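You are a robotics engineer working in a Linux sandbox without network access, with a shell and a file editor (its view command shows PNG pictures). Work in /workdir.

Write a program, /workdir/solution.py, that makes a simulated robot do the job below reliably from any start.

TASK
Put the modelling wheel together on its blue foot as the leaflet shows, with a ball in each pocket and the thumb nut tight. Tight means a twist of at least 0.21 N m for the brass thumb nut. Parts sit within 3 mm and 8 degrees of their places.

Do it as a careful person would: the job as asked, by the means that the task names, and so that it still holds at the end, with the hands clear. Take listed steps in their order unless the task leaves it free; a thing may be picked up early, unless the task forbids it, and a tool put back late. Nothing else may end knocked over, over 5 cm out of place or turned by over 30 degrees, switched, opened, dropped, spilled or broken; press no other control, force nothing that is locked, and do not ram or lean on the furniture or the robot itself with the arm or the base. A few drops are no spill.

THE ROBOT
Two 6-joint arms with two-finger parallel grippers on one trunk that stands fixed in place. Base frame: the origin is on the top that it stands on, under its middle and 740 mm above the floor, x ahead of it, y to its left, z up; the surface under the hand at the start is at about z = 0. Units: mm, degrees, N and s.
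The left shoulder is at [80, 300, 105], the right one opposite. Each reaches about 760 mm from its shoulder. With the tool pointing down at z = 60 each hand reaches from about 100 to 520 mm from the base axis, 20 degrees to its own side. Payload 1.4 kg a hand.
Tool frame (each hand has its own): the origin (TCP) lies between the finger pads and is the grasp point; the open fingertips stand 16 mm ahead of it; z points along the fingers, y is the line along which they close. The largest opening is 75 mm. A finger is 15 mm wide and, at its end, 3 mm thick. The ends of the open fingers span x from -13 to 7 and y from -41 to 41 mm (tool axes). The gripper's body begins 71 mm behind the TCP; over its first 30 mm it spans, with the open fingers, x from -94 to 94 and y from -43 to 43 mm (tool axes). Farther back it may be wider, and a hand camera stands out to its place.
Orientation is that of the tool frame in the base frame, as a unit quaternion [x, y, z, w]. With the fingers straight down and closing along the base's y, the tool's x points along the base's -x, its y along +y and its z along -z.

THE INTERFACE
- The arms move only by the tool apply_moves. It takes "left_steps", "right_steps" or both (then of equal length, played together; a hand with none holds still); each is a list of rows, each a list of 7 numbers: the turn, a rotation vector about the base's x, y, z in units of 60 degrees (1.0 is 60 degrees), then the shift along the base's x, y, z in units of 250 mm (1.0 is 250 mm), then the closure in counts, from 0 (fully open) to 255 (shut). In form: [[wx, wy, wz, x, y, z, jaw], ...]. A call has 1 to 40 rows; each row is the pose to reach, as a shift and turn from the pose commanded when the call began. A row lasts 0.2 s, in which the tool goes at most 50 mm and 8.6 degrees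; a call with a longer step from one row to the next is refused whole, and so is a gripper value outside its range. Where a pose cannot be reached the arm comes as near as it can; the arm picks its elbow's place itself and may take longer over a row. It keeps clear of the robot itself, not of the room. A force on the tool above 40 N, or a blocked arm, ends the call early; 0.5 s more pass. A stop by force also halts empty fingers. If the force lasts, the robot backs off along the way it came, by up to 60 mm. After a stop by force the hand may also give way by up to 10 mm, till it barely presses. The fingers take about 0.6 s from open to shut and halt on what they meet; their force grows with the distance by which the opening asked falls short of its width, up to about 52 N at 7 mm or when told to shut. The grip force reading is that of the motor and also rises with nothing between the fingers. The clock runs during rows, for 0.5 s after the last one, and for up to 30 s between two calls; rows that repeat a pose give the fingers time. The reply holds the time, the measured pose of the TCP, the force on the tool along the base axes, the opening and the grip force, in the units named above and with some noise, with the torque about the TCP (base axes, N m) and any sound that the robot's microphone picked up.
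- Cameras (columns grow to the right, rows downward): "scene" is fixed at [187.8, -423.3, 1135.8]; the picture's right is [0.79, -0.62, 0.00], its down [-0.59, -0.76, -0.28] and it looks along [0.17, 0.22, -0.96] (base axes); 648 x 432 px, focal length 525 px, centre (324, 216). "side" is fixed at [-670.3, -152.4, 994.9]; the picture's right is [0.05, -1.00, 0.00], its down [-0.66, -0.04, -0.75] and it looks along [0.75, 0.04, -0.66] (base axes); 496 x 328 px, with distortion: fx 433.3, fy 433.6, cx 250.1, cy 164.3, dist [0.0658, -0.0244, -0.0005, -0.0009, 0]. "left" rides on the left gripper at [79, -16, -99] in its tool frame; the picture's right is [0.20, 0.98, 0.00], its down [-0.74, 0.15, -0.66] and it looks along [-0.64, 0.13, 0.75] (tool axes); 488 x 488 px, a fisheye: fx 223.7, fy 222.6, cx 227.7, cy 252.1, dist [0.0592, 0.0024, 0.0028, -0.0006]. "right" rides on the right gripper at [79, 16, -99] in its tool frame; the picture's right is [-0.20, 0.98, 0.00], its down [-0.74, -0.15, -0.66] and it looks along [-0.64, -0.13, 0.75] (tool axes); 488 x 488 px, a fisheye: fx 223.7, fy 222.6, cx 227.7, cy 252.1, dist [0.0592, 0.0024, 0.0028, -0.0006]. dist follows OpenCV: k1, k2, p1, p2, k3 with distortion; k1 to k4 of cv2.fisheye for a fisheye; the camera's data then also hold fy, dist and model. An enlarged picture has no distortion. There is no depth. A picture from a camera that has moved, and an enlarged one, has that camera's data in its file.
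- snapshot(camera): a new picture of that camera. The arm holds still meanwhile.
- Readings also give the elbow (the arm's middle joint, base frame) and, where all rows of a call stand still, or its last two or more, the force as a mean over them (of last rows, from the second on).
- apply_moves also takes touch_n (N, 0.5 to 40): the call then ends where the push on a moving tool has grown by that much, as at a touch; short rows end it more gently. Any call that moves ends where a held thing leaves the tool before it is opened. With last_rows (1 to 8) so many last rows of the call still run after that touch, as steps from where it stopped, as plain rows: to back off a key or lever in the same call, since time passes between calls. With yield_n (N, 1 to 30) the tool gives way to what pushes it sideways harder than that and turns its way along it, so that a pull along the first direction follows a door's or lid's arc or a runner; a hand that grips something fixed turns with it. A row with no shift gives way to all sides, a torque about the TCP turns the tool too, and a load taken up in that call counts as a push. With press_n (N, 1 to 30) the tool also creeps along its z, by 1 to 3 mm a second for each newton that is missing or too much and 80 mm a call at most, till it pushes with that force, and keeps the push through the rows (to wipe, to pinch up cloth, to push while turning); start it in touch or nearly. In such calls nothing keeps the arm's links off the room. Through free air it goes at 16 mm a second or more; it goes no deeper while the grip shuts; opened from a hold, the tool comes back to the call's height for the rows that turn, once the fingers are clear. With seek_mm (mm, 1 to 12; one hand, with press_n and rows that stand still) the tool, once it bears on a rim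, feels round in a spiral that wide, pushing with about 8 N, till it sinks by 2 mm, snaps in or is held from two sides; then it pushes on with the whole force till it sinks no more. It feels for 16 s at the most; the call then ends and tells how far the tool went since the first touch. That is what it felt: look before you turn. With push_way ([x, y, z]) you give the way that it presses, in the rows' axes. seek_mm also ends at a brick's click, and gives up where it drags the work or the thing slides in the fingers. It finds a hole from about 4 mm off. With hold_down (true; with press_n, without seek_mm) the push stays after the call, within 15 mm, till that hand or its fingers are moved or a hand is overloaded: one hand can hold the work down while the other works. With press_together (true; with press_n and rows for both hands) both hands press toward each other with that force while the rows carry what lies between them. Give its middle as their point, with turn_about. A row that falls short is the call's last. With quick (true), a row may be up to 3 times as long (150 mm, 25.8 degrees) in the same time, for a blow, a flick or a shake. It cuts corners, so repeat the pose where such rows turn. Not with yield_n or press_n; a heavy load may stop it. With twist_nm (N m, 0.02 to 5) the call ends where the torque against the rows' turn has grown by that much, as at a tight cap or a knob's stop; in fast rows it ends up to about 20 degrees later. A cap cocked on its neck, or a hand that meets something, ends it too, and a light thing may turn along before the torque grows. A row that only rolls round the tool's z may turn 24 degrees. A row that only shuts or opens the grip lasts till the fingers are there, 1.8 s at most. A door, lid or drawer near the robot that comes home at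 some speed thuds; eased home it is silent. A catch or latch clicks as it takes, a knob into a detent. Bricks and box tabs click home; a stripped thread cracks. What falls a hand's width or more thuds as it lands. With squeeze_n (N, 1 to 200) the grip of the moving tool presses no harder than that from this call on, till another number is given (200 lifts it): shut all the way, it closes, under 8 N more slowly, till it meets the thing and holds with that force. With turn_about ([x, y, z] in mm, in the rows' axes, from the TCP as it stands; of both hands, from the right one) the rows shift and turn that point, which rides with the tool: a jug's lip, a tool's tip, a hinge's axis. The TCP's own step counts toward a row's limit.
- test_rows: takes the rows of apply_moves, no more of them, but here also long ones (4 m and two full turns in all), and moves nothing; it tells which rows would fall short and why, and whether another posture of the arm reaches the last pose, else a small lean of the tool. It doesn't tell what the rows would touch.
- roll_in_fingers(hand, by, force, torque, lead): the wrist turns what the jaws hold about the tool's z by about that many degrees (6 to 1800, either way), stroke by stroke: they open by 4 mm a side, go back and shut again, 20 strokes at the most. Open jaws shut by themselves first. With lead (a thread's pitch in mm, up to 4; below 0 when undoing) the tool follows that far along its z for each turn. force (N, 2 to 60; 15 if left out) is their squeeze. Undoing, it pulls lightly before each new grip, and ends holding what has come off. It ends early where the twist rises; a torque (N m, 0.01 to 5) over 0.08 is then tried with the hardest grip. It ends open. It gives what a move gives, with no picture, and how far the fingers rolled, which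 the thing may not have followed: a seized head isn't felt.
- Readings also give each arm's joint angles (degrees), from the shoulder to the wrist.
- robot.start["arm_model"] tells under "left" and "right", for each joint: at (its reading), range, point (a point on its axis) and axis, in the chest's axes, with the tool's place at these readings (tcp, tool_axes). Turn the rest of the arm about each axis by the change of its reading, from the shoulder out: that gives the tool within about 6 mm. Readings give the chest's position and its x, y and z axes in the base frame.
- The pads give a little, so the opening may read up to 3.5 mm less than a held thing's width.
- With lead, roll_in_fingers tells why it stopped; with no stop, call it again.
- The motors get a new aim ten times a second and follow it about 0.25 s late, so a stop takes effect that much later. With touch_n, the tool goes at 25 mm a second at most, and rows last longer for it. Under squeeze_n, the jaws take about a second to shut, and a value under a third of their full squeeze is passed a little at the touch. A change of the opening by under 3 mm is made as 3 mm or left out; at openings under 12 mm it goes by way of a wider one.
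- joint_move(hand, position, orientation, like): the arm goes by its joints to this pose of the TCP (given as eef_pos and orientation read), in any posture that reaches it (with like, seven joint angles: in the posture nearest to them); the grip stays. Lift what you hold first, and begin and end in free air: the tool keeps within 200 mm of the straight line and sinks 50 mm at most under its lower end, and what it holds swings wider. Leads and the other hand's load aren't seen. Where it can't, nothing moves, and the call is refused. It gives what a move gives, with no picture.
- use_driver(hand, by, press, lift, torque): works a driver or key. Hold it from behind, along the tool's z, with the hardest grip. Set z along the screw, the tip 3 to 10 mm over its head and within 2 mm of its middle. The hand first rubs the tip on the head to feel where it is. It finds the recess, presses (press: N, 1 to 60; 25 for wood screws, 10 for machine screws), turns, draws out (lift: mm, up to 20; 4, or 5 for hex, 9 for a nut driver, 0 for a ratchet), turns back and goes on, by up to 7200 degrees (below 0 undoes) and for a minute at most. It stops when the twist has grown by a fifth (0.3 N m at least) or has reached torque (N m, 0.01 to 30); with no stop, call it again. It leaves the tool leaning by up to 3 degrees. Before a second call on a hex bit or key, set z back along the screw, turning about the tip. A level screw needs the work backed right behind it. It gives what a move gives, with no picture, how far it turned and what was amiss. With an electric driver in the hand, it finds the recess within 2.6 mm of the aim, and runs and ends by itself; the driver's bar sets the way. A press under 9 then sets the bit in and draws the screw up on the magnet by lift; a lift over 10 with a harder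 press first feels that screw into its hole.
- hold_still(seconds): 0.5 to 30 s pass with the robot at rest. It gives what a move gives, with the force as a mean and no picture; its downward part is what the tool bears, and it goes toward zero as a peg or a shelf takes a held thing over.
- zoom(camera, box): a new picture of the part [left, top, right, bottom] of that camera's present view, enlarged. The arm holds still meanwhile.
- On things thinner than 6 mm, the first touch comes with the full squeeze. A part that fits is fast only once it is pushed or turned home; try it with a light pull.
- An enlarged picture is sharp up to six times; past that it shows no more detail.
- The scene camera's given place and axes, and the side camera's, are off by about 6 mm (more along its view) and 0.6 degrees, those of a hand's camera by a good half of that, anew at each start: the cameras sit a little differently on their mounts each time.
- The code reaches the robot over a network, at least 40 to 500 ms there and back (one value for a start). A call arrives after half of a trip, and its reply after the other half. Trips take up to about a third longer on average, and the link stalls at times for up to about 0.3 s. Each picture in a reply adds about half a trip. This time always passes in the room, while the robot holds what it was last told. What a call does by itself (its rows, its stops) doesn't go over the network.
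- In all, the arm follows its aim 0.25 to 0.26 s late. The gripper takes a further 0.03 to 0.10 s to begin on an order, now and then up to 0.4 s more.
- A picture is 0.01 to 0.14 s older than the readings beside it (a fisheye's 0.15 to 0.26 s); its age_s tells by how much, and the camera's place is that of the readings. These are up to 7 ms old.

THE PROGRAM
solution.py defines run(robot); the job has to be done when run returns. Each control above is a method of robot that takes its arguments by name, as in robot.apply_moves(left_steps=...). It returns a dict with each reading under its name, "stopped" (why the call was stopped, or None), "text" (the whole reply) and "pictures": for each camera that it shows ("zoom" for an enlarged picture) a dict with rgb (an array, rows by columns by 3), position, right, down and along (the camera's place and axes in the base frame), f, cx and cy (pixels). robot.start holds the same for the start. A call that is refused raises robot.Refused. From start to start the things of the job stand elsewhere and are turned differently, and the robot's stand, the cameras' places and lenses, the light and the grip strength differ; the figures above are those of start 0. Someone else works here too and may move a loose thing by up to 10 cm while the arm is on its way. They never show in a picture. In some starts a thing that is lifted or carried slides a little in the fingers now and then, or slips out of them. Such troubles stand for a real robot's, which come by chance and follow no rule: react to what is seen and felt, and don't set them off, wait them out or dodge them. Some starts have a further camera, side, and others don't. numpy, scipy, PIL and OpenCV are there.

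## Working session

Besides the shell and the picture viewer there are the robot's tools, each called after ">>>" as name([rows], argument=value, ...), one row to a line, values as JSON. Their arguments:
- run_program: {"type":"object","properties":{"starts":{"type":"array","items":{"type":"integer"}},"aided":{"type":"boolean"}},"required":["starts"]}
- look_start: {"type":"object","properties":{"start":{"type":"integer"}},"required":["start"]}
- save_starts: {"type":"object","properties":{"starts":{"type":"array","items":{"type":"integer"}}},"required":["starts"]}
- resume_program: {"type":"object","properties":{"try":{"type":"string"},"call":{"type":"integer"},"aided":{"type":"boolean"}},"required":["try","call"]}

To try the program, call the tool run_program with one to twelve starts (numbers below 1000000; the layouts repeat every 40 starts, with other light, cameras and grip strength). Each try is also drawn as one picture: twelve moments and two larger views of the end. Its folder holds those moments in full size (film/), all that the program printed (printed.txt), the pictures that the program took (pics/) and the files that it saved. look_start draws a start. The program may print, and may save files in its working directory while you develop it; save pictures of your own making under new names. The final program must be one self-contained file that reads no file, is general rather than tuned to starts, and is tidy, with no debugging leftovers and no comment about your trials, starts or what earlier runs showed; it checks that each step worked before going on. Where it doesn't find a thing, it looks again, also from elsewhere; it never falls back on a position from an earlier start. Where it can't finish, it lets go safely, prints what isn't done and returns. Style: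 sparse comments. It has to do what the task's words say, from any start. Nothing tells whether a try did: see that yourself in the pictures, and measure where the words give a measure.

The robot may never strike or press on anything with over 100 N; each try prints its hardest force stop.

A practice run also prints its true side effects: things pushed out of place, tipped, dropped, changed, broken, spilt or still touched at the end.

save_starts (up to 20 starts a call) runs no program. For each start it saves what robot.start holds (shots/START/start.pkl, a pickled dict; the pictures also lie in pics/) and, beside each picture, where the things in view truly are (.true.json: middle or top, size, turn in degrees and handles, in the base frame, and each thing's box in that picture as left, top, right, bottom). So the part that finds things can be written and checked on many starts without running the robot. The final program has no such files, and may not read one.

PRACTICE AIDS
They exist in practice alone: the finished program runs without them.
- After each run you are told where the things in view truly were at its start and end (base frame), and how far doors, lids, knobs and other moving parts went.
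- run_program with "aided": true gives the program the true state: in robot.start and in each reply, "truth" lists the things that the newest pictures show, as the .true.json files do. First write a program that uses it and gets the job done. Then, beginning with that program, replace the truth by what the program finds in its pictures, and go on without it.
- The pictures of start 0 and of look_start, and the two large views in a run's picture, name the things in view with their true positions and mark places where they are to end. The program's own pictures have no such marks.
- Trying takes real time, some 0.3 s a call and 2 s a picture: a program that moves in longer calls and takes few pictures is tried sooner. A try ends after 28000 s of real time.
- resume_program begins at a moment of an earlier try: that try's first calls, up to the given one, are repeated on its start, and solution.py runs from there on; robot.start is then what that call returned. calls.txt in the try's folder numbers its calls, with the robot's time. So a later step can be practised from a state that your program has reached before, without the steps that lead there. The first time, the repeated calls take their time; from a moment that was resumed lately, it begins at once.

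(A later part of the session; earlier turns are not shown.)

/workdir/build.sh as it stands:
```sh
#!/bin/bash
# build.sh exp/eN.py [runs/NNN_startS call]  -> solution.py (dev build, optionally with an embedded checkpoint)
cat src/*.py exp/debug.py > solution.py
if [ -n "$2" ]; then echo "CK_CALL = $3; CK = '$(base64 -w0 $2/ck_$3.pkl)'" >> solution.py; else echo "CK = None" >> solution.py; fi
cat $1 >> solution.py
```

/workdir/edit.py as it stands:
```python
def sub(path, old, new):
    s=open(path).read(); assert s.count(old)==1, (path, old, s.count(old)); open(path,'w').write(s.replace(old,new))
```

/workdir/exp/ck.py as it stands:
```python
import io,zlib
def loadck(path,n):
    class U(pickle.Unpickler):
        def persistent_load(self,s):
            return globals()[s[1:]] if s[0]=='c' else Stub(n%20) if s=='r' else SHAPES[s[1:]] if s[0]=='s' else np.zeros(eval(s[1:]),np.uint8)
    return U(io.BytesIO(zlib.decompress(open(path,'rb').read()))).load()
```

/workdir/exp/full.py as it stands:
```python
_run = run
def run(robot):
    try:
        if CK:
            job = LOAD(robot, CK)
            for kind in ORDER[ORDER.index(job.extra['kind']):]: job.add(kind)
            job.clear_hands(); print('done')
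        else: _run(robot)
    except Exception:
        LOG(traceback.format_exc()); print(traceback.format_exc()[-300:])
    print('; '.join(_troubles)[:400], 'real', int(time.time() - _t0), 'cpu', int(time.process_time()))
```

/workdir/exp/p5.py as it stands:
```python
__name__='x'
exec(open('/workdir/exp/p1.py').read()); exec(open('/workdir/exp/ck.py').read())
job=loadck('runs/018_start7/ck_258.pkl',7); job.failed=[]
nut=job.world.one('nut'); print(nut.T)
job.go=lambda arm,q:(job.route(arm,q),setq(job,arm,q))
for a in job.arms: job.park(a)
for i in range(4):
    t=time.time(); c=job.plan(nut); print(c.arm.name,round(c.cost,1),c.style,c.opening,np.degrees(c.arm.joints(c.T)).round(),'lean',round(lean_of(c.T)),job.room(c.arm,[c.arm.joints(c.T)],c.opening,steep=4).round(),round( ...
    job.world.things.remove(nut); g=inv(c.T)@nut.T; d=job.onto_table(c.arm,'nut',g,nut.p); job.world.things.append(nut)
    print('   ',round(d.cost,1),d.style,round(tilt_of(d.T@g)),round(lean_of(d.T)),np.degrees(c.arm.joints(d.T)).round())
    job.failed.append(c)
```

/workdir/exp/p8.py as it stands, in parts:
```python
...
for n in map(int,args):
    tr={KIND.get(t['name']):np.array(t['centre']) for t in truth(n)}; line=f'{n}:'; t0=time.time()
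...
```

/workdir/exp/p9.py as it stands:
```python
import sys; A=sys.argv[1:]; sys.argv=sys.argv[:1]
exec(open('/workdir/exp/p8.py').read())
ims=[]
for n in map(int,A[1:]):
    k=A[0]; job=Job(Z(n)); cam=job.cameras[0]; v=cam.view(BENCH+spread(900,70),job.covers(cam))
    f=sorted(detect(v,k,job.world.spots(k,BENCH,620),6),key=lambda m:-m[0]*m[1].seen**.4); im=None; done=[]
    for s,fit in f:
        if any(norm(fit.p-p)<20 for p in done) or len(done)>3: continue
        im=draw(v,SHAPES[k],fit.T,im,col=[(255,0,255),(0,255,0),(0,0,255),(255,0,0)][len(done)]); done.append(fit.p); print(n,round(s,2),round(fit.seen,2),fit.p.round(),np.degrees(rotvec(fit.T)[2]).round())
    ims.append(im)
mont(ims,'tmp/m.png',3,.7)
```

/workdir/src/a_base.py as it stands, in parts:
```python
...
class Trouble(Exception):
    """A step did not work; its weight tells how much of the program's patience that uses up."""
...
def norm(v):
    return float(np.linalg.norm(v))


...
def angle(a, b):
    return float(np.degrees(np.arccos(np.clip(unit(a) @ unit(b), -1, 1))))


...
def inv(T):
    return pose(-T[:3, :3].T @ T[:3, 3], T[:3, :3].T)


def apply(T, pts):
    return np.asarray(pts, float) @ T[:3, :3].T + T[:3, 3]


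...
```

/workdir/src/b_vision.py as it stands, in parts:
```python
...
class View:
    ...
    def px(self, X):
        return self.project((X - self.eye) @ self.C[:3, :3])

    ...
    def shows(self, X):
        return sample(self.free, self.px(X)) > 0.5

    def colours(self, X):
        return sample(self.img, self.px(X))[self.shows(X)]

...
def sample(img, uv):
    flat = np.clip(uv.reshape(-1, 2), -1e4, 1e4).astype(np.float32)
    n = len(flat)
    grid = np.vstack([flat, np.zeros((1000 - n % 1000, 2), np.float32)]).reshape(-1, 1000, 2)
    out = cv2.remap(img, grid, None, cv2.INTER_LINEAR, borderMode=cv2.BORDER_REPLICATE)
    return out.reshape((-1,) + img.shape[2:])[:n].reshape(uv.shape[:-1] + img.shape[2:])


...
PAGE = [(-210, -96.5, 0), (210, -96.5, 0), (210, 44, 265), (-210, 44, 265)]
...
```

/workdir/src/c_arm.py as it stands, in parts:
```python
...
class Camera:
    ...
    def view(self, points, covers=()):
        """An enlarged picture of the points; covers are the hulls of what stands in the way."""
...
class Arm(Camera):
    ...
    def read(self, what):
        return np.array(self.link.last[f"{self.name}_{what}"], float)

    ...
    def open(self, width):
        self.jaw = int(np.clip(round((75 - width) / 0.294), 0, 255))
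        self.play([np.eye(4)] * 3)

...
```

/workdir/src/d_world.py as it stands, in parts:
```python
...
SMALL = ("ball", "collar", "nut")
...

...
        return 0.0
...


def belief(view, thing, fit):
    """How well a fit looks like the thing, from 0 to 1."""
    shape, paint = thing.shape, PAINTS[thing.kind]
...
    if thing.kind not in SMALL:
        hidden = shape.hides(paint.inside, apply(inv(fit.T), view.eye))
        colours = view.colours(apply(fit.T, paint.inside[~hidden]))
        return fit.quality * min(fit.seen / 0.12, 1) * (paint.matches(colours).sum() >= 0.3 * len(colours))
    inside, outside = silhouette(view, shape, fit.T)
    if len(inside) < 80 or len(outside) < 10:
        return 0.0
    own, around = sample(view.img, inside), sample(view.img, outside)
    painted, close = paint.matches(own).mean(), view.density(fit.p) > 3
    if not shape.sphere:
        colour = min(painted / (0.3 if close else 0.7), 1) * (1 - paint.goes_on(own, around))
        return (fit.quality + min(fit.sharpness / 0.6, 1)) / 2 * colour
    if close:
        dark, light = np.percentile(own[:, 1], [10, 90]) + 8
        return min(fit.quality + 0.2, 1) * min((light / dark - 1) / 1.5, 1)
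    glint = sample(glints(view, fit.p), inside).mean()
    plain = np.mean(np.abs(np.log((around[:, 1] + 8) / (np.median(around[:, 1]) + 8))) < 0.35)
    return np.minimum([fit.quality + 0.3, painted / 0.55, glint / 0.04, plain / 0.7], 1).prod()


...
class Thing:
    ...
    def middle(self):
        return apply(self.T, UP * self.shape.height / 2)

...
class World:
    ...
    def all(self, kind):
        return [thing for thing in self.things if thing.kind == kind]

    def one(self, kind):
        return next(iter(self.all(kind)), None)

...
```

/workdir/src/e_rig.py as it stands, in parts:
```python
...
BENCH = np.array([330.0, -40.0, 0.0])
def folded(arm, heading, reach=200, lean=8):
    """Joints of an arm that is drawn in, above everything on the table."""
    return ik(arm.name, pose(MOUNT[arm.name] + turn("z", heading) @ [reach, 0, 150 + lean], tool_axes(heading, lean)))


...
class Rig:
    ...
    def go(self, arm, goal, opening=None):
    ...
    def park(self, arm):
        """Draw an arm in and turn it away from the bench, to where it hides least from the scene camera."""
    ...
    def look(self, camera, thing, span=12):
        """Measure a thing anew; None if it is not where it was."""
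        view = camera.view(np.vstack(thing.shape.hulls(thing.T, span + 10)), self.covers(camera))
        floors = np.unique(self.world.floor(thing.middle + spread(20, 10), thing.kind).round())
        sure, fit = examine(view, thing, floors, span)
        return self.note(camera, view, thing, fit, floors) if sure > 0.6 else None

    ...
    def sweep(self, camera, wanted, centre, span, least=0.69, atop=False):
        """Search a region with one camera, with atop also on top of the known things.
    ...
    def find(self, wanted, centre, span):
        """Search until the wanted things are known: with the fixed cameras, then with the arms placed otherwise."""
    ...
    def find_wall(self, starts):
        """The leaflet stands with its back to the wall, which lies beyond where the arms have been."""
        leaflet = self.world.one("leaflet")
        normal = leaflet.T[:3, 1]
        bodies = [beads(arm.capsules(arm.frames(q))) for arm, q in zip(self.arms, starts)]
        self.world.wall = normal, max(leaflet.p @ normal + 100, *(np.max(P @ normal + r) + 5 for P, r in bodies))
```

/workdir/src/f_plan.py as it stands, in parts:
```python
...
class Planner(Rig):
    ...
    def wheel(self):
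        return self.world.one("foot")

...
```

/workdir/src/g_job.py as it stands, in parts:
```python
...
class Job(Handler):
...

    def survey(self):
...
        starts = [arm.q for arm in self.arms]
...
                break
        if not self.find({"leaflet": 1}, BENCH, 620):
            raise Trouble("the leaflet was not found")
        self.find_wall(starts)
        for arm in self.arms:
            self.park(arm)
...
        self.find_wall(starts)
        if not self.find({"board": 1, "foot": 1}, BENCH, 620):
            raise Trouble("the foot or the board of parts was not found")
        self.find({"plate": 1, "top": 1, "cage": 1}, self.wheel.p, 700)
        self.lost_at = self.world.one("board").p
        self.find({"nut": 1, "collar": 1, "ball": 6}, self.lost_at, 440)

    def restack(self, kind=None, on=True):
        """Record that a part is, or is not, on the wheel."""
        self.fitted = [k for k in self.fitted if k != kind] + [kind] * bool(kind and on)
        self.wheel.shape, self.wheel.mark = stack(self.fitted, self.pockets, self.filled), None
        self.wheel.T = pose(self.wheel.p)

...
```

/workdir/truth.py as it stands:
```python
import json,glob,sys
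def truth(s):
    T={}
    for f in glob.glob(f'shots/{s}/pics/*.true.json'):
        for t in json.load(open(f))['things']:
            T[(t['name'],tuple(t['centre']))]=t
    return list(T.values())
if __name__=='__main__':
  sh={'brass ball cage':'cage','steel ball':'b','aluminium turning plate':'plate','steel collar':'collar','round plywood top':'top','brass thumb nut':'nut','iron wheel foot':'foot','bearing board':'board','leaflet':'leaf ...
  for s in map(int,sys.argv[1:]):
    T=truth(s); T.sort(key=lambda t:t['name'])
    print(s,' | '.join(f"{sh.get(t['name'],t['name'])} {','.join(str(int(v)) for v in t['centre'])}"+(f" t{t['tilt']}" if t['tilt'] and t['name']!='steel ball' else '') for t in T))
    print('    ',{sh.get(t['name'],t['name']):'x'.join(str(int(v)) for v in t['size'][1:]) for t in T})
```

View /workdir/tmp/m.png

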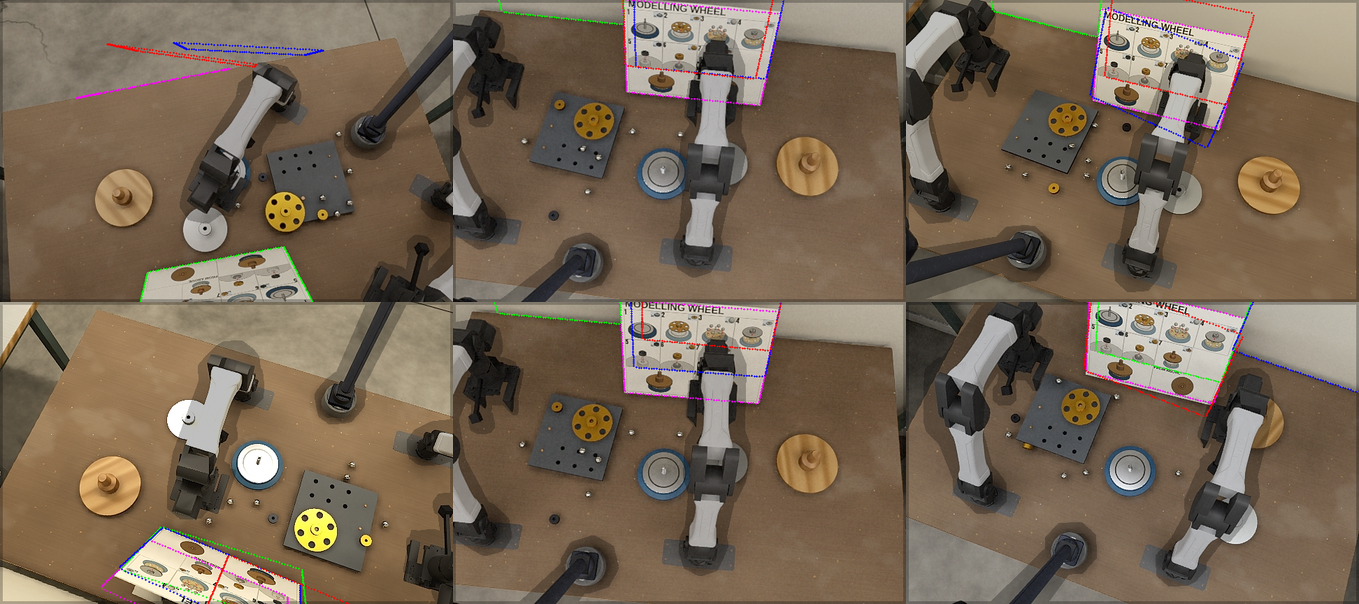

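```bash
cd /workdir && cat > ed1.py <<'EOF'
from edit import sub
sub('src/d_world.py','''def belief(view, thing, fit):''','''def printed(view, T):
    """How well the leaflet's page shows as one: facing the camera, with dark pictures, set off from the table."""
    page = np.linspace(np.linspace(PAGE[0], PAGE[1], 30), np.linspace(PAGE[3], PAGE[2], 30), 30)
    whole, margin, table = (view.colours(apply(T, P)) for P in (page, page[1], page[0] - [0, 15, 0]))
    facing = angle(apply(inv(T), view.eye), np.cross(page[0, 1] - page[0, 0], page[1, 0] - page[0, 0])) < 78
    if not facing or min(len(margin), len(table)) < 4:
        return 0.0
    paper = np.median(margin, 0)
    return np.minimum([np.mean(whole[:, 1] < 0.6 * paper[1]) / 0.08, norm(paper - np.median(table, 0)) / 60], 1).prod()


def belief(view, thing, fit):''')
sub('src/d_world.py','''    if thing.kind not in SMALL:
        hidden''','''    if thing.kind == "leaflet":
        return fit.quality * printed(view, fit.T)
    if thing.kind not in SMALL:
        hidden''')
s=open('src/g_job.py').read()
a=s.index('    def survey(self'); b=s.index('    def restack')
s=s[:a]+'''    def survey(self):
        """Until the wall is known the arms only draw in and turn toward the middle."""
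        starts = [arm.q for arm in self.arms]
        for turns in ((0, 0), (35, 0), (0, -35)):
            for arm, q, more in zip(self.arms, starts, turns):
                self.go(arm, folded(arm, np.degrees(q[0]) + more))
            if any(self.sweep(camera, {"leaflet": 1}, BENCH, 620) for camera in self.cameras):
                break
        if not self.find({"leaflet": 1}, BENCH, 620):
            raise Trouble("the leaflet was not found")
        self.find_wall(starts)
        for arm in self.arms:
            self.park(arm)
        self.look(self.cameras[0], self.world.one("leaflet"), 110)
        self.find_wall(starts)
        if not self.find({"board": 1, "foot": 1}, BENCH, 620):
            raise Trouble("the foot or the board of parts was not found")
        self.find({"plate": 1, "top": 1, "cage": 1}, self.wheel.p, 700)
        self.lost_at = self.world.one("board").p
        self.find({"nut": 1, "collar": 1, "ball": 6}, self.lost_at, 440)

'''+s[b:]
open('src/g_job.py','w').write(s)
EOF
python3 ed1.py; sed -i "s/for k in ('leaflet','board','foot','cage','plate','top'):/for k in KS:/; s/^for n in map(int,args):/KS=__import__('os').environ.get('KS','leaflet').split()\nfor n in map(int,args):/; s/for ci in range(1)/for ci in range(2)/" exp/p8.py; (python3 exp/p8.py $(seq 0 19) > tmp/a.txt 2>&1 & python3 exp/p8.py $(seq 40 59) > tmp/b.txt 2>&1; wait; paste tmp/a.txt tmp/b.txt)
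```

```text
0: l 93/0 l 86/0 5s	40: l 98/65 l 90/0 5s
1: l 94/0 l 83/57 6s	41: l 96/51 l 100/0 6s
2: l 100/72 l 87/0 5s	42: l 96/0 l 82/0 5s
3: l 100/55 l 99/0 7s	43: l 95/0 l 92/0 7s
4: l 90/58 l 84/0 8s	44: l 97/0 l 73/0 7s
5: l 99/65 l 66/0(v0.8) 9s	45: l 82/0 l 89/50 8s
6: l 85/0 l 87/0 10s	46: l 89/0 l 93/0 5s
7: l 95/49 l 0/0(v0.5) 10s	47: l 88/57 l 94/0 12s
8: l 92/0 l 95/0 7s	48: l 94/0 l 97/0 7s
9: l 84/45 l 0/0(v0.6) 8s	49: l 73/75! l 84/0 6s
10: l 96/58 l 99/0 9s	50: l 100/0 l 92/0 9s
11: l 100/0 l 87/0 8s	51: l 100/67 l 85/0 8s
12: l 96/64 l 83/0 7s	52: l 96/0 l 81/0 8s
13: l 90/65 l 94/0 6s	53: l 88/73 l 85/0 7s
14: l 95/50 l 88/0 8s	54: l 100/0 l 100/48 7s
15: l 97/0 l 88/0 8s	55: l 100/61 l 90/0 9s
16: l 98/62 l 97/66 8s	56: l 97/0 l 90/0 6s
17: l 99/0 l 94/0 6s	57: l 94/0 l 87/0 5s
18: l 100/0 l 0/0!(v0.6) 6s	58: l 98/0 l 96/0 6s
19: l 100/75 l 83/0 6s	59: l 100/79 l 85/0 6s
```

```bash
cd /workdir && python3 exp/p9.py leaflet 49 53 59; python3 truth.py 49 | grep -o "leaf [-0-9,]*"
```

```text
49 0.82 0.56 [ 709. -207.   -0.] -93.0
49 0.73 0.68 [ 664. -185.   -0.] -93.0
49 0.75 0.42 [676.  23.  -0.] -93.0
49 0.46 0.84 [ 703. -392.    0.] -86.0
53 0.88 0.77 [ 625. -234.    1.] -90.0
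53 0.73 0.33 [876. 231.  -0.] -91.0
53 0.64 0.41 [ 820. -266.   -0.] -91.0
53 0.46 0.66 [641. -99.   0.] -170.0
59 1.0 0.66 [588. 129.   1.] -44.0
59 0.75 0.52 [439. 274.  -0.] -44.0
59 0.79 0.39 [576. 273.  -0.] -44.0
59 0.65 0.5 [511. 206.   0.] -41.0
leaf 657,-179,133
```

View /workdir/tmp/m.png

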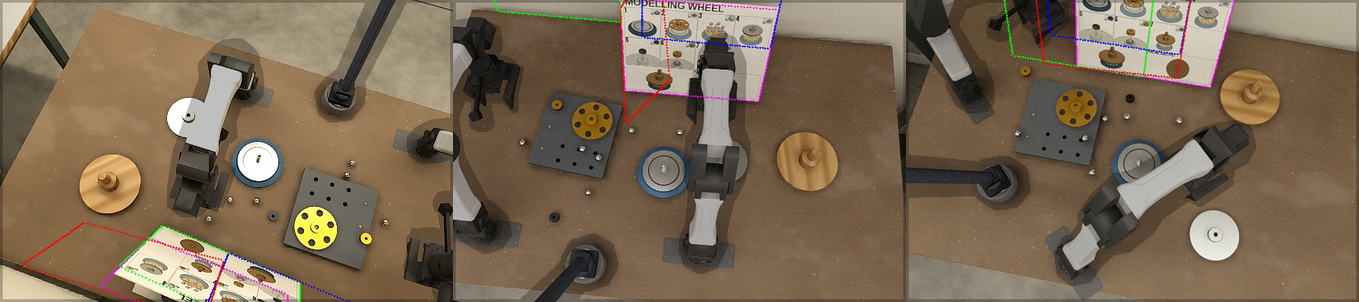

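```bash
cd /workdir && cat > ed1.py <<'EOF'
from edit import sub
sub('src/d_world.py','''    return np.minimum([np.mean(whole[:, 1] < 0.6 * paper[1]) / 0.08, norm(paper - np.median(table, 0)) / 60], 1).prod()''','''    dark, set_off = np.mean(whole[:, 1] < 0.6 * paper[1]), np.mean(np.linalg.norm(table - paper, axis=1) > 50)
    return min(dark / 0.08, 1) * min(set_off / 0.9, 1)''')
EOF
python3 ed1.py;  sed -i "s/for ci in range(2)/for ci in range(1)/" exp/p8.py; (python3 exp/p8.py $(seq 0 19) > tmp/a.txt 2>&1 & python3 exp/p8.py $(seq 40 59) > tmp/b.txt 2>&1; wait; cat tmp/a.txt tmp/b.txt | sed 's/ [0-9]*s$//' | tr '\n' ';'); python3 exp/p5.py; ./build.sh exp/full.py
```

```text
0: l 93/0;1: l 94/0;2: l 100/69;3: l 100/53;4: l 90/58;5: l 99/65;6: l 85/0;7: l 95/49;8: l 92/0;9: l 84/45;10: l 96/58;11: l 100/0;12: l 96/64;13: l 90/65;14: l 95/50;15: l 97/0;16: l 98/62;17: l 99/0;18: l 100/0;19: l 100/75;40: l 98/65;41: l 96/51;42: l 96/0;43: l 95/0;44: l 97/0;45: l 82/0;46: l 89/51;47: l 88/57;48: l 94/0;49: l 73/75!;50: l 100/0;51: l 100/67;52: l 96/0;53: l 88/73;54: l 100/0;55: l 100/57;56: l 97/0;57: l 94/0;58: l 98/0;59: l 100/79;[[ -0.01   0.09  -1.   236.23]
 [  0.    -1.    -0.09 239.51]
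 [ -1.    -0.     0.01  15.66]
 [  0.     0.     0.     1.  ]]Traceback (most recent call last):
  File "/workdir/exp/p5.py", line 8, in <module>
    t=time.time(); c=job.plan(nut); print(c.arm.name,round(c.cost,1),c.style,c.opening,np.degrees(c.arm.joints(c.T)).round(),'lean',round(lean_of(c.T)),job.room(c.arm,[c.arm.joints(c.T)],c.opening,steep=4).round(),round(time.time()-t))
                     ~~~~~~~~^^^^^
  File "/workdir/src/f_plan.py", line 167, in plan
    return self.cheapest(choices, HOVER, later)
           ~~~~~~~~~~~~~^^^^^^^^^^^^^^^^^^^^^^^
  File "/workdir/src/f_plan.py", line 98, in cheapest
    choice.cost += later(choice)
                   ~~~~~^^^^^^^^
  File "/workdir/src/f_plan.py", line 157, in later
    known[arm, floor, pitch] = self.needs_relay(arm, kind, inv(grasp(kind, floor, 0, pitch)), thing.p)[1]
                               ~~~~~~~~~~~~~~~~^^^^^^^^^^^^^^^^^^^^^^^^^^^^^^^^^^^^^^^^^^^^^^^^^^^^^^^
  File "/workdir/src/f_plan.py", line 145, in needs_relay
    direct = self.onto_wheel(arm, kind, grip)
  File "/workdir/src/f_plan.py", line 109, in onto_wheel
    if arm is not self.main or self.upside_down:
                               ^^^^^^^^^^^^^^^^
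AttributeError: 'Job' object has no attribute 'upside_down'
```

```bash
cd /workdir && cat > ed1.py <<'EOF'
s=open('src/d_world.py').read()
a=s.index('def printed(view'); b=s.index('def belief(')
s=s[:a]+'''def printed(view, T):
    """How well the leaflet's page shows as one: facing the camera, with dark pictures, paler than the table."""
    page = np.linspace(np.linspace(PAGE[0], PAGE[1], 30), np.linspace(PAGE[3], PAGE[2], 30), 30)
    facing = angle(apply(inv(T), view.eye), np.cross(page[0, 1] - page[0, 0], page[1, 0] - page[0, 0])) < 78
    edge = apply(T, [page[1], page[0] - [0, 15, 0]])
    paper, table = sample(view.img, view.px(edge))[:, view.shows(edge).all(0), 2]
    if not facing or len(paper) < 4:
        return 0.0
    dark = np.mean(view.colours(apply(T, page))[:, 2] < 0.6 * np.median(paper))
    return min(dark / 0.1, 1) * min(np.mean(paper > table + 20) / 0.9, 1)


'''+s[b:]
open('src/d_world.py','w').write(s)
EOF
python3 ed1.py; (python3 exp/p8.py $(seq 0 19) > tmp/a.txt 2>&1 & python3 exp/p8.py $(seq 40 59) > tmp/b.txt 2>&1; wait; cat tmp/a.txt tmp/b.txt | sed 's/ [0-9]*s$//' | tr '\n' ';'); sed -i 's/job.failed=\[\]/job.failed=[]; job.upside_down=False/' exp/p5.py; python3 exp/p5.py
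```

```text
0: l 93/0;1: l 87/0;2: l 100/0;3: l 100/0;4: l 90/0;5: l 99/0;6: l 85/0;7: l 83/47;8: l 80/0;9: l 74/0;10: l 96/0;11: l 100/0;12: l 96/0;13: l 90/65;14: l 95/50;15: l 89/0;16: l 98/59;17: l 99/0;18: l 100/0;19: l 100/0;40: l 98/0;41: l 96/51;42: l 96/0;43: l 95/0;44: l 85/0;45: l 82/0;46: l 82/0;47: l 88/0;48: l 83/0;49: l 73/0;50: l 100/0;51: l 100/0;52: l 85/0;53: l 88/92;54: l 100/0;55: l 100/0;56: l 97/0;57: l 83/0;58: l 98/0;59: l 100/0;[[ -0.01   0.09  -1.   236.23]
 [  0.    -1.    -0.09 239.51]
 [ -1.    -0.     0.01  15.66]
 [  0.     0.     0.     1.  ]]
right 11.4 (5, 84) 46.6 [  77.   53.  -38.  -32.    1. -105.] lean 16 [[173.  19.  10.  14. 234.   5. 186. 487.   8. 406.]] 12
    4.2 [140.   0.   0.] 36 48 [ 72. -15.  61. -95.  -2.   2.]
right 13.3 (5, 84) 46.6 [  77.   53.  -38.  -32.    1. -105.] lean 16 [[173.  19.  10.  14. 234.   5. 186. 487.   8. 406.]] 14
    4.2 [140.   0.   0.] 36 48 [ 72. -15.  61. -95.  -2.   2.]
left 13.9 (5, np.int64(-72)) 46.6 [-22. -30.  57. -49.  -8. -27.] lean 18 [[ 12.  18. 431.  37. 251.   3. 204. 553.   8. 413.]] 13
    4.0 [140.   0.   0.] 36 36 [-50.  16.  31. -48.  37. -79.]
right 15.2 (5, 84) 46.6 [  77.   53.  -38.  -32.    1. -105.] lean 16 [[173.  19.  10.  14. 234.   5. 186. 487.   8. 406.]] 14
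    4.2 [140.   0.   0.] 36 48 [ 72. -15.  61. -95.  -2.   2.]
```

```bash
cd /workdir && ./build.sh exp/full.py && python3 -c "import ast;ast.parse(open('solution.py').read())"
```

```text
(no output)
```

>>> run_program(starts=[1,2,43,4,6,7,49,10,11,12,16,18], aided=true)

```text
start 1: the program ran to its end; ended at 729 s after 358 calls; force stops 0; side effects: none; picture: runs/023_start1/film.png
truly, at the start (base frame, mm): brass ball cage middle [421.0, -109.0, 24.0], turned -170.0 degrees; steel ball middle [417.0, 8.0, 24.0], turned 20.0 degrees; steel ball middle [318.0, -116.0, 24.0], turned 162.0 degrees; steel ball middle [437.0, -339.0, 10.0], turned -139.0 degrees; steel ball middle [425.0, -222.0, 10.0], turned 167.0 degrees; steel ball middle [244.0, -19.0, 10.0], turned 57.0 degrees; steel ball middle [437.0, 71.0, 24.0], turned -34.0 degrees; aluminium turning plate middle [252.0, -473.0, 12.0], turned 62.0 degrees; steel collar middle [196.0, 174.0, 5.0], turned 154.0 degrees; round plywood top middle [334.0, -690.0, 48.0], turned 86.0 degrees; brass thumb nut middle [217.0, -138.0, 6.0], turned -95.0 degrees; iron wheel foot middle [280.0, -280.0, 44.0], turned -90.0 degrees; leaflet middle [615.0, -350.0, 133.0], turned -88.0 degrees; bearing board middle [372.0, -29.0, 13.0], turned -92.0 degrees
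truly, at the end (base frame, mm): brass ball cage middle [280.0, -281.0, 32.0], turned 175.0 degrees; steel ball middle [244.0, -255.0, 32.0], turned -11.0 degrees; steel ball middle [316.0, -307.0, 32.0], turned 86.0 degrees; steel ball middle [285.0, -236.0, 32.0], turned -116.0 degrees; steel ball middle [321.0, -262.0, 32.0], turned 177.0 degrees; steel ball middle [276.0, -324.0, 32.0], turned -111.0 degrees; steel ball middle [240.0, -299.0, 32.0], turned -50.0 degrees; aluminium turning plate middle [280.0, -280.0, 54.0], turned 109.0 degrees; steel collar middle [280.0, -280.0, 70.0], turned 69.0 degrees; round plywood top middle [281.0, -280.0, 97.0], turned 147.0 degrees; brass thumb nut middle [280.0, -280.0, 81.0], turned -153.0 degrees; clay slip tub middle [260.0, 780.0, 54.0], turned -90.0 degrees; iron wheel foot middle [280.0, -280.0, 44.0], turned -90.0 degrees
The wheel is assembled and the nut is tight.
 real 914 cpu 92

start 2: the program ran to its end; ended at 800 s after 421 calls; force stops 0; side effects: none; picture: runs/023_start2/film.png
truly, at the start (base frame, mm): brass ball cage middle [304.0, 71.0, 24.0], turned -45.0 degrees; steel ball middle [443.0, -28.0, 10.0], turned 158.0 degrees; steel ball middle [408.0, -86.0, 10.0], turned -33.0 degrees; steel ball middle [272.0, -95.0, 10.0], turned 78.0 degrees; steel ball middle [161.0, -88.0, 10.0], turned -85.0 degrees; steel ball middle [501.0, -3.0, 10.0], turned 87.0 degrees; steel ball middle [168.0, 182.0, 10.0], turned -156.0 degrees; aluminium turning plate middle [476.0, -317.0, 12.0], turned -130.0 degrees; steel collar middle [151.0, 18.0, 19.0], turned -43.0 degrees; round plywood top middle [781.0, -324.0, 48.0], turned -2.0 degrees; brass thumb nut middle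 [509.0, -121.0, 6.0], turned 24.0 degrees; iron wheel foot middle [361.0, -177.0, 44.0], turned -45.0 degrees; bearing board middle [244.0, 64.0, 13.0], turned -45.0 degrees; leaflet middle [544.0, 139.0, 133.0], turned -45.0 degrees
truly, at the end (base frame, mm): brass ball cage middle [361.0, -177.0, 32.0], turned -97.0 degrees; steel ball middle [377.0, -217.0, 32.0], turned 164.0 degrees; steel ball middle [404.0, -182.0, 32.0], turned 119.0 degrees; steel ball middle [387.0, -142.0, 32.0], turned 54.0 degrees; steel ball middle [344.0, -136.0, 32.0], turned -116.0 degrees; steel ball middle [334.0, -212.0, 32.0], turned 37.0 degrees; steel ball middle [318.0, -172.0, 32.0], turned 97.0 degrees; aluminium turning plate middle [360.0, -177.0, 54.0], turned -136.0 degrees; steel collar middle [361.0, -177.0, 70.0], turned -123.0 degrees; round plywood top middle [360.0, -176.0, 97.0], turned 17.0 degrees; brass thumb nut middle [361.0, -177.0, 81.0], turned 6.0 degrees; iron wheel foot middle [361.0, -177.0, 44.0], turned -45.0 degrees; bearing board middle [244.0, 64.0, 13.0], turned -45.0 degrees
The wheel is assembled and the nut is tight.
175:the held thing left the tool; the ; 249:the held thing left the tool; the ; 398:the foot is not where it was real 1003 cpu 96

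start 43: the program ran to its end; ended at 761 s after 438 calls; force stops 0; side effects: none; picture: runs/023_start43/film.png
truly, at the start (base frame, mm): brass ball cage middle [339.0, 35.0, 24.0], turned -45.0 degrees; steel ball middle [273.0, 102.0, 24.0], turned -40.0 degrees; steel ball middle [185.0, 155.0, 10.0], turned -121.0 degrees; steel ball middle [571.0, -69.0, 10.0], turned 127.0 degrees; steel ball middle [95.0, 31.0, 10.0], turned 36.0 degrees; steel ball middle [398.0, -67.0, 10.0], turned 55.0 degrees; steel ball middle [169.0, -121.0, 10.0], turned -96.0 degrees; aluminium turning plate middle [484.0, -360.0, 12.0], turned 140.0 degrees; steel collar middle [466.0, -107.0, 5.0], turned 159.0 degrees; round plywood top middle [776.0, -403.0, 48.0], turned -141.0 degrees; brass thumb nut middle [260.0, 185.0, 14.0], turned 41.0 degrees; iron wheel foot middle [396.0, -212.0, 44.0], turned -45.0 degrees; bearing board middle [279.0, 28.0, 13.0], turned -45.0 degrees; leaflet middle [627.0, 78.0, 133.0], turned -40.0 degrees
truly, at the end (base frame, mm): brass ball cage middle [396.0, -212.0, 32.0], turned -79.0 degrees; steel ball middle [381.0, -253.0, 32.0], turned -132.0 degrees; steel ball middle [424.0, -245.0, 32.0], turned 97.0 degrees; steel ball middle [368.0, -179.0, 32.0], turned 1.0 degrees; steel ball middle [439.0, -204.0, 32.0], turned 34.0 degrees; steel ball middle [411.0, -171.0, 32.0], turned -146.0 degrees; aluminium turning plate middle [397.0, -212.0, 54.0], turned 161.0 degrees; steel collar middle [396.0, -212.0, 70.0], turned 122.0 degrees; round plywood top middle [397.0, -212.0, 97.0], turned -119.0 degrees; brass thumb nut middle [396.0, -212.0, 81.0], turned -15.0 degrees
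The wheel is assembled and the nut is tight.
394:the held thing left the tool; the  real 996 cpu 126

start 4: the program ran to its end; ended at 854 s after 450 calls; force stops 0; side effects: none; picture: runs/023_start4/film.png
truly, at the start (base frame, mm): brass ball cage middle [415.0, 35.0, 24.0], turned -90.0 degrees; steel ball middle [367.0, -60.0, 10.0], turned -89.0 degrees; steel ball middle [439.0, 219.0, 10.0], turned 134.0 degrees; steel ball middle [203.0, 145.0, 10.0], turned -120.0 degrees; steel ball middle [441.0, 125.0, 24.0], turned -128.0 degrees; steel ball middle [301.0, -39.0, 24.0], turned -175.0 degrees; steel ball middle [402.0, -113.0, 10.0], turned 9.0 degrees; aluminium turning plate middle [276.0, -422.0, 12.0], turned -93.0 degrees; steel collar middle [62.0, -119.0, 5.0], turned 177.0 degrees; round plywood top middle [488.0, -616.0, 48.0], turned 124.0 degrees; brass thumb nut middle [253.0, -27.0, 20.0], turned 17.0 degrees; iron wheel foot middle [280.0, -180.0, 44.0], turned -90.0 degrees; bearing board middle [368.0, 72.0, 13.0], turned -90.0 degrees; leaflet middle [641.0, -180.0, 133.0], turned -96.0 degrees
truly, at the end (base frame, mm): brass ball cage middle [280.0, -181.0, 32.0], turned -113.0 degrees; steel ball middle [275.0, -136.0, 32.0], turned 138.0 degrees; steel ball middle [245.0, -207.0, 32.0], turned 61.0 degrees; steel ball middle [285.0, -224.0, 32.0], turned 174.0 degrees; steel ball middle [240.0, -163.0, 32.0], turned -160.0 degrees; steel ball middle [320.0, -198.0, 32.0], turned 151.0 degrees; steel ball middle [316.0, -154.0, 32.0], turned 14.0 degrees; steel collar middle [280.0, -180.0, 70.0], turned 122.0 degrees; round plywood top middle [280.0, -180.0, 97.0], turned -176.0 degrees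; brass thumb nut middle [280.0, -180.0, 81.0], turned -28.0 degrees; lid middle [260.0, 880.0, 106.0], turned -90.0 degrees; clay slip tub middle [260.0, 880.0, 54.0], turned -90.0 degrees
The wheel is assembled and the nut is tight.
231:the held thing left the tool; the ; 415:the held thing left the tool; the  real 1053 cpu 112

start 6: the program ran to its end; ended at 944 s after 564 calls; force stops 0; side effects: none; picture: runs/023_start6/film.png
truly, at the start (base frame, mm): brass ball cage middle [415.0, 35.0, 24.0], turned -90.0 degrees; steel ball middle [212.0, 103.0, 10.0], turned -55.0 degrees; steel ball middle [495.0, -90.0, 10.0], turned 172.0 degrees; steel ball middle [214.0, -3.0, 10.0], turned -132.0 degrees; steel ball middle [437.0, 183.0, 24.0], turned 14.0 degrees; steel ball middle [435.0, -180.0, 10.0], turned 123.0 degrees; steel ball middle [279.0, 309.0, 10.0], turned -41.0 degrees; aluminium turning plate middle [235.0, -376.0, 12.0], turned 105.0 degrees; steel collar middle [314.0, 256.0, 5.0], turned 104.0 degrees; round plywood top middle [514.0, -505.0, 48.0], turned -46.0 degrees; brass thumb nut middle [159.0, -55.0, 6.0], turned 71.0 degrees; iron wheel foot middle [280.0, -180.0, 44.0], turned -90.0 degrees; bearing board middle [368.0, 72.0, 13.0], turned -90.0 degrees; leaflet middle [651.0, -91.0, 133.0], turned -90.0 degrees
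truly, at the end (base frame, mm): brass ball cage middle [280.0, -180.0, 32.0], turned -65.0 degrees; steel ball middle [276.0, -224.0, 32.0], turned -117.0 degrees; steel ball middle [284.0, -136.0, 32.0], turned 160.0 degrees; steel ball middle [317.0, -205.0, 32.0], turned 179.0 degrees; steel ball middle [245.0, -155.0, 32.0], turned -27.0 degrees; steel ball middle [321.0, -161.0, 32.0], turned 32.0 degrees; steel ball middle [241.0, -199.0, 32.0], turned -90.0 degrees; aluminium turning plate middle [280.0, -180.0, 54.0], turned 139.0 degrees; steel collar middle [280.0, -180.0, 70.0], turned 53.0 degrees; round plywood top middle [281.0, -179.0, 97.0], turned 1.0 degrees; brass thumb nut middle [280.0, -180.0, 81.0], turned 15.0 degrees
Not done: top (no top was found).
35:the cage is not where it was; 152:the fingers did not get down to th; 179:there is no way to take the ball; 216:the fingers did not get down to th; 501:the top does not sit in its place; 534:no top was found; 564:no top was found real 1205 cpu 150

start 7: the program ran to its end; ended at 891 s after 503 calls; force stops 0; side effects: none; picture: runs/023_start7/film.png
truly, at the start (base frame, mm): brass ball cage middle [415.0, 135.0, 24.0], turned -90.0 degrees; steel ball middle [469.0, 231.0, 24.0], turned 114.0 degrees; steel ball middle [195.0, 102.0, 10.0], turned -27.0 degrees; steel ball middle [255.0, 312.0, 10.0], turned 58.0 degrees; steel ball middle [487.0, 43.0, 10.0], turned -133.0 degrees; steel ball middle [227.0, 44.0, 10.0], turned 166.0 degrees; steel ball middle [322.0, -220.0, 10.0], turned -169.0 degrees; aluminium turning plate middle [246.0, -421.0, 12.0], turned 50.0 degrees; steel collar middle [313.0, 317.0, 5.0], turned 171.0 degrees; round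 plywood top middle [566.0, -392.0, 48.0], turned 160.0 degrees; brass thumb nut middle [239.0, 240.0, 14.0], turned 96.0 degrees; bearing board middle [368.0, 172.0, 13.0], turned -90.0 degrees; iron wheel foot middle [280.0, -80.0, 44.0], turned -90.0 degrees; leaflet middle [644.0, -35.0, 133.0], turned -84.0 degrees
truly, at the end (base frame, mm): brass ball cage middle [280.0, -79.0, 32.0], turned -96.0 degrees; steel ball middle [237.0, -75.0, 32.0], turned 24.0 degrees; steel ball middle [262.0, -39.0, 32.0], turned -32.0 degrees; steel ball middle [254.0, -116.0, 32.0], turned -16.0 degrees; steel ball middle [297.0, -119.0, 32.0], turned -167.0 degrees; steel ball middle [306.0, -44.0, 32.0], turned 159.0 degrees; steel ball middle [323.0, -84.0, 32.0], turned -126.0 degrees; aluminium turning plate middle [280.0, -80.0, 54.0], turned 116.0 degrees; steel collar middle [280.0, -80.0, 70.0], turned -21.0 degrees; round plywood top middle [281.0, -80.0, 97.0], turned -145.0 degrees; brass thumb nut middle [280.0, -80.0, 81.0], turned -141.0 degrees; bearing board middle [367.0, 172.0, 13.0], turned -90.0 degrees
The wheel is assembled and the nut is tight.
153:there is no way to take the ball; 165:there is no way to take the ball; 174:there is no way to take the ball; 183:there is no way to take the ball; 192:there is no way to take the ball; 201:there is no way to take the ball; 210:there is no way to take the ball; 219:there is no way to take the ball; 228:there is no way to take the ball; 237:there is no way to take the ball real 1159 cpu 189

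start 49: the program ran to its end; ended at 646 s after 357 calls; force stops 0; side effects: none; picture: runs/023_start49/film.png
truly, at the start (base frame, mm): brass ball cage middle [415.0, 35.0, 24.0], turned -90.0 degrees; steel ball middle [231.0, 85.0, 10.0], turned 150.0 degrees; steel ball middle [188.0, 91.0, 10.0], turned -2.0 degrees; steel ball middle [332.0, 223.0, 10.0], turned 51.0 degrees; steel ball middle [416.0, -222.0, 10.0], turned 103.0 degrees; steel ball middle [393.0, -147.0, 10.0], turned -170.0 degrees; steel ball middle [489.0, -261.0, 10.0], turned -45.0 degrees; aluminium turning plate middle [209.0, -429.0, 12.0], turned 67.0 degrees; steel collar middle [421.0, -88.0, 5.0], turned 1.0 degrees; round plywood top middle [485.0, -572.0, 48.0], turned 139.0 degrees; brass thumb nut middle [399.0, 176.0, 20.0], turned 124.0 degrees; iron wheel foot middle [280.0, -180.0, 44.0], turned -90.0 degrees; bearing board middle [368.0, 72.0, 13.0], turned -90.0 degrees; leaflet middle [657.0, -179.0, 133.0], turned -93.0 degrees
truly, at the end (base frame, mm): brass ball cage middle [280.0, -180.0, 32.0], turned -110.0 degrees; steel ball middle [287.0, -224.0, 32.0], turned -12.0 degrees; steel ball middle [240.0, -165.0, 32.0], turned -22.0 degrees; steel ball middle [247.0, -208.0, 32.0], turned -9.0 degrees; steel ball middle [322.0, -196.0, 32.0], turned 105.0 degrees; steel ball middle [314.0, -153.0, 32.0], turned -147.0 degrees; steel ball middle [273.0, -137.0, 32.0], turned -13.0 degrees; aluminium turning plate middle [280.0, -180.0, 54.0], turned 131.0 degrees; steel collar middle [280.0, -180.0, 70.0], turned -19.0 degrees; round plywood top middle [280.0, -179.0, 97.0], turned -162.0 degrees; brass thumb nut middle [280.0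, -180.0, 81.0], turned 67.0 degrees; lid middle [260.0, 880.0, 106.0], turned -90.0 degrees; clay slip tub middle [260.0, 880.0, 54.0], turned -90.0 degrees
The wheel is assembled and the nut is tight.
 real 856 cpu 91

start 10: the program ran to its end; ended at 314 s after 226 calls; force stops 0; side effects: none; picture: runs/023_start10/film.png
truly, at the start (base frame, mm): brass ball cage middle [222.0, 255.0, 24.0], turned 144.0 degrees; steel ball middle [404.0, -77.0, 10.0], turned 158.0 degrees; steel ball middle [421.0, -33.0, 10.0], turned -159.0 degrees; steel ball middle [480.0, -42.0, 10.0], turned -82.0 degrees; steel ball middle [159.0, -91.0, 10.0], turned 140.0 degrees; steel ball middle [255.0, -19.0, 24.0], turned -131.0 degrees; steel ball middle [122.0, -52.0, 10.0], turned -39.0 degrees; aluminium turning plate middle [518.0, -280.0, 12.0], turned -48.0 degrees; steel collar middle [392.0, 10.0, 5.0], turned -30.0 degrees; round plywood top middle [666.0, -488.0, 48.0], turned -4.0 degrees; brass thumb nut middle [324.0, 92.0, 20.0], turned -26.0 degrees; iron wheel foot middle [361.0, -177.0, 44.0], turned -45.0 degrees; bearing board middle [232.0, 112.0, 13.0], turned -44.0 degrees; leaflet middle [609.0, 83.0, 133.0], turned -45.0 degrees
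truly, at the end (base frame, mm): brass ball cage middle [361.0, -177.0, 32.0], turned 90.0 degrees; steel ball middle [404.0, -177.0, 32.0], turned 89.0 degrees; steel ball middle [382.0, -138.0, 32.0], turned -178.0 degrees; steel ball middle [383.0, -215.0, 32.0], turned -141.0 degrees; steel ball middle [159.0, -91.0, 10.0], turned 140.0 degrees; steel ball middle [255.0, -19.0, 24.0], turned -131.0 degrees; steel ball middle [122.0, -52.0, 10.0], turned -39.0 degrees; aluminium turning plate middle [518.0, -280.0, 12.0], turned -48.0 degrees; steel collar middle [392.0, 10.0, 5.0], turned -30.0 degrees; round plywood top middle [666.0, -488.0, 48.0], turned -4.0 degrees; brass thumb nut middle [324.0, 92.0, 20.0], turned -26.0 degrees; bearing board middle [232.0, 112.0, 13.0], turned -44.0 degrees; iron wheel foot middle [361.0, -177.0, 44.0], turned -45.0 degrees
Not done: ball, plate, collar, nut, top (there is no way to take the ball).
104:the fingers did not get down to th; 134:there is no way to take the ball; 146:there is no way to take the ball; 156:there is no way to take the ball; 166:there is no way to take the ball; 176:there is no way to take the ball; 186:there is no way to take the ball; 196:there is no way to take the ball; 206:there is no way to take the ball; 216:there is no way to take the ball; 226:there is no wa real 719 cpu 148

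start 11: the program ran to its end; ended at 799 s after 425 calls; force stops 0; side effects: none; picture: runs/023_start11/film.png
truly, at the start (base frame, mm): brass ball cage middle [328.0, 46.0, 24.0], turned -44.0 degrees; steel ball middle [136.0, -66.0, 10.0], turned 73.0 degrees; steel ball middle [219.0, -157.0, 10.0], turned 72.0 degrees; steel ball middle [296.0, -47.0, 24.0], turned -143.0 degrees; steel ball middle [384.0, -62.0, 10.0], turned -76.0 degrees; steel ball middle [191.0, 115.0, 24.0], turned -83.0 degrees; steel ball middle [175.0, 66.0, 24.0], turned -145.0 degrees; aluminium turning plate middle [543.0, -324.0, 12.0], turned 130.0 degrees; steel collar middle [288.0, 144.0, 19.0], turned -108.0 degrees; round plywood top middle [712.0, -490.0, 48.0], turned 115.0 degrees; brass thumb nut middle [464.0, 5.0, 6.0], turned -158.0 degrees; iron wheel foot middle [396.0, -212.0, 44.0], turned -45.0 degrees; bearing board middle [268.0, 38.0, 13.0], turned -44.0 degrees; leaflet middle [601.0, 78.0, 133.0], turned -49.0 degrees
truly, at the end (base frame, mm): brass ball cage middle [396.0, -212.0, 32.0], turned -96.0 degrees; steel ball middle [413.0, -252.0, 32.0], turned -165.0 degrees; steel ball middle [439.0, -217.0, 32.0], turned -102.0 degrees; steel ball middle [352.0, -207.0, 32.0], turned 135.0 degrees; steel ball middle [370.0, -247.0, 32.0], turned 105.0 degrees; aluminium turning plate middle [396.0, -212.0, 54.0], turned 130.0 degrees; steel collar middle [396.0, -212.0, 70.0], turned -174.0 degrees; round plywood top middle [397.0, -211.0, 97.0], turned 156.0 degrees; brass thumb nut middle [396.0, -212.0, 81.0], turned 142.0 degrees; iron wheel foot middle [396.0, -212.0, 44.0], turned -45.0 degrees
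The wheel is assembled and the nut is tight.
140:there is no way to take the ball; 150:there is no way to take the ball; 158:there is no way to take the ball; 166:there is no way to take the ball; 174:there is no way to take the ball real 1075 cpu 134

start 12: the program ran to its end; ended at 806 s after 460 calls; force stops 0; side effects: none; picture: runs/023_start12/film.png
truly, at the start (base frame, mm): brass ball cage middle [269.0, 106.0, 24.0], turned -45.0 degrees; steel ball middle [218.0, -16.0, 24.0], turned -16.0 degrees; steel ball middle [23.0, 100.0, 10.0], turned -8.0 degrees; steel ball middle [151.0, 227.0, 10.0], turned -179.0 degrees; steel ball middle [44.0, 170.0, 10.0], turned -47.0 degrees; steel ball middle [137.0, -81.0, 10.0], turned -134.0 degrees; steel ball middle [523.0, -44.0, 10.0], turned 169.0 degrees; aluminium turning plate middle [440.0, -330.0, 12.0], turned 44.0 degrees; steel collar middle [491.0, 26.0, 5.0], turned 41.0 degrees; round plywood top middle [759.0, -300.0, 48.0], turned -3.0 degrees; brass thumb nut middle [405.0, -42.0, 6.0], turned -131.0 degrees; iron wheel foot middle [325.0, -141.0, 44.0], turned -45.0 degrees; bearing board middle [209.0, 99.0, 13.0], turned -45.0 degrees; leaflet middle [535.0, 175.0, 133.0], turned -43.0 degrees
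truly, at the end (base frame, mm): brass ball cage middle [326.0, -142.0, 32.0], turned -94.0 degrees; steel ball middle [351.0, -106.0, 32.0], turned -115.0 degrees; steel ball middle [307.0, -102.0, 32.0], turned -100.0 degrees; steel ball middle [301.0, -178.0, 32.0], turned 98.0 degrees; steel ball middle [282.0, -138.0, 32.0], turned -124.0 degrees; steel ball middle [369.0, -146.0, 32.0], turned -176.0 degrees; steel ball middle [344.0, -181.0, 32.0], turned 158.0 degrees; aluminium turning plate middle [325.0, -141.0, 54.0], turned 78.0 degrees; steel collar middle [325.0, -141.0, 70.0], turned 20.0 degrees; round plywood top middle [326.0, -141.0, 97.0], turned 30.0 degrees; brass thumb nut middle [325.0, -141.0, 81.0], turned -151.0 degrees; bearing board middle [209.0, 99.0, 13.0], turned -45.0 degrees; iron wheel foot middle [325.0, -141.0, 44.0], turned -45.0 degrees
The wheel is assembled and the nut is tight.
169:the fingers did not get down to th; 185:the fingers did not get down to th; 201:the fingers did not get down to th; 217:the fingers did not get down to th; 438:the foot is not where it was real 1064 cpu 150

start 16: the program ran to its end; ended at 16 s after 5 calls; force stops 0; side effects: none; picture: runs/023_start16/film.png
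truly, at the start (base frame, mm): brass ball cage middle [359.0, 62.0, 24.0], turned -89.0 degrees; steel ball middle [247.0, 64.0, 10.0], turned -133.0 degrees; steel ball middle [177.0, -16.0, 10.0], turned 15.0 degrees; steel ball middle [463.0, -64.0, 10.0], turned -104.0 degrees; steel ball middle [392.0, -230.0, 10.0], turned 30.0 degrees; steel ball middle [442.0, -166.0, 10.0], turned -109.0 degrees; steel ball middle [419.0, -72.0, 10.0], turned 43.0 degrees; aluminium turning plate middle [409.0, -365.0, 12.0], turned -17.0 degrees; steel collar middle [352.0, 267.0, 5.0], turned 63.0 degrees; round plywood top middle [297.0, -655.0, 48.0], turned 103.0 degrees; brass thumb nut middle [171.0, 110.0, 6.0], turned -25.0 degrees; iron wheel foot middle [280.0, -180.0, 44.0], turned -90.0 degrees; bearing board middle [376.0, 56.0, 13.0], turned -88.0 degrees; leaflet middle [622.0, -86.0, 133.0], turned -89.0 degrees
truly, at the end (base frame, mm): brass ball cage middle [359.0, 62.0, 24.0], turned -89.0 degrees; steel ball middle [247.0, 64.0, 10.0], turned -133.0 degrees; steel ball middle [177.0, -16.0, 10.0], turned 15.0 degrees; steel ball middle [463.0, -64.0, 10.0], turned -104.0 degrees; steel ball middle [392.0, -230.0, 10.0], turned 30.0 degrees; steel ball middle [442.0, -166.0, 10.0], turned -109.0 degrees; steel ball middle [419.0, -72.0, 10.0], turned 43.0 degrees; aluminium turning plate middle [409.0, -365.0, 12.0], turned -17.0 degrees; steel collar middle [352.0, 267.0, 5.0], turned 63.0 degrees; round plywood top middle [297.0, -655.0, 48.0], turned 103.0 degrees; brass thumb nut middle [171.0, 110.0, 6.0], turned -25.0 degrees; iron wheel foot middle [280.0, -180.0, 44.0], turned -90.0 degrees; clay slip tub middle [260.0, 880.0, 54.0],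 turned -90.0 degrees
Not done: cage, ball, plate, collar, nut, top (the scene camera does not see the place).
5:the scene camera does not see the  real 27 cpu 4

start 18: the program ran to its end; ended at 669 s after 416 calls; force stops 0; side effects: none; picture: runs/023_start18/film.png
truly, at the start (base frame, mm): brass ball cage middle [437.0, 28.0, 24.0], turned -84.0 degrees; steel ball middle [378.0, 216.0, 10.0], turned -133.0 degrees; steel ball middle [300.0, -84.0, 10.0], turned 116.0 degrees; steel ball middle [285.0, 6.0, 24.0], turned -94.0 degrees; steel ball middle [440.0, -134.0, 10.0], turned -173.0 degrees; steel ball middle [482.0, -125.0, 10.0], turned 158.0 degrees; steel ball middle [204.0, -35.0, 10.0], turned 124.0 degrees; aluminium turning plate middle [243.0, -387.0, 12.0], turned 7.0 degrees; steel collar middle [115.0, 108.0, 5.0], turned 92.0 degrees; round plywood top middle [478.0, -535.0, 48.0], turned -155.0 degrees; brass thumb nut middle [454.0, 146.0, 20.0], turned -167.0 degrees; iron wheel foot middle [280.0, -180.0, 44.0], turned -90.0 degrees; bearing board middle [385.0, 60.0, 13.0], turned -84.0 degrees; leaflet middle [639.0, -149.0, 133.0], turned -90.0 degrees
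truly, at the end (base frame, mm): brass ball cage middle [280.0, -180.0, 32.0], turned -97.0 degrees; steel ball middle [236.0, -174.0, 32.0], turned 141.0 degrees; aluminium turning plate middle [280.0, -180.0, 54.0], turned 52.0 degrees; steel collar middle [280.0, -180.0, 70.0], turned 28.0 degrees; round plywood top middle [280.0, -179.0, 97.0], turned -95.0 degrees; brass thumb nut middle [280.0, -180.0, 81.0], turned 147.0 degrees
The wheel is assembled and the nut is tight.
 real 931 cpu 108
```

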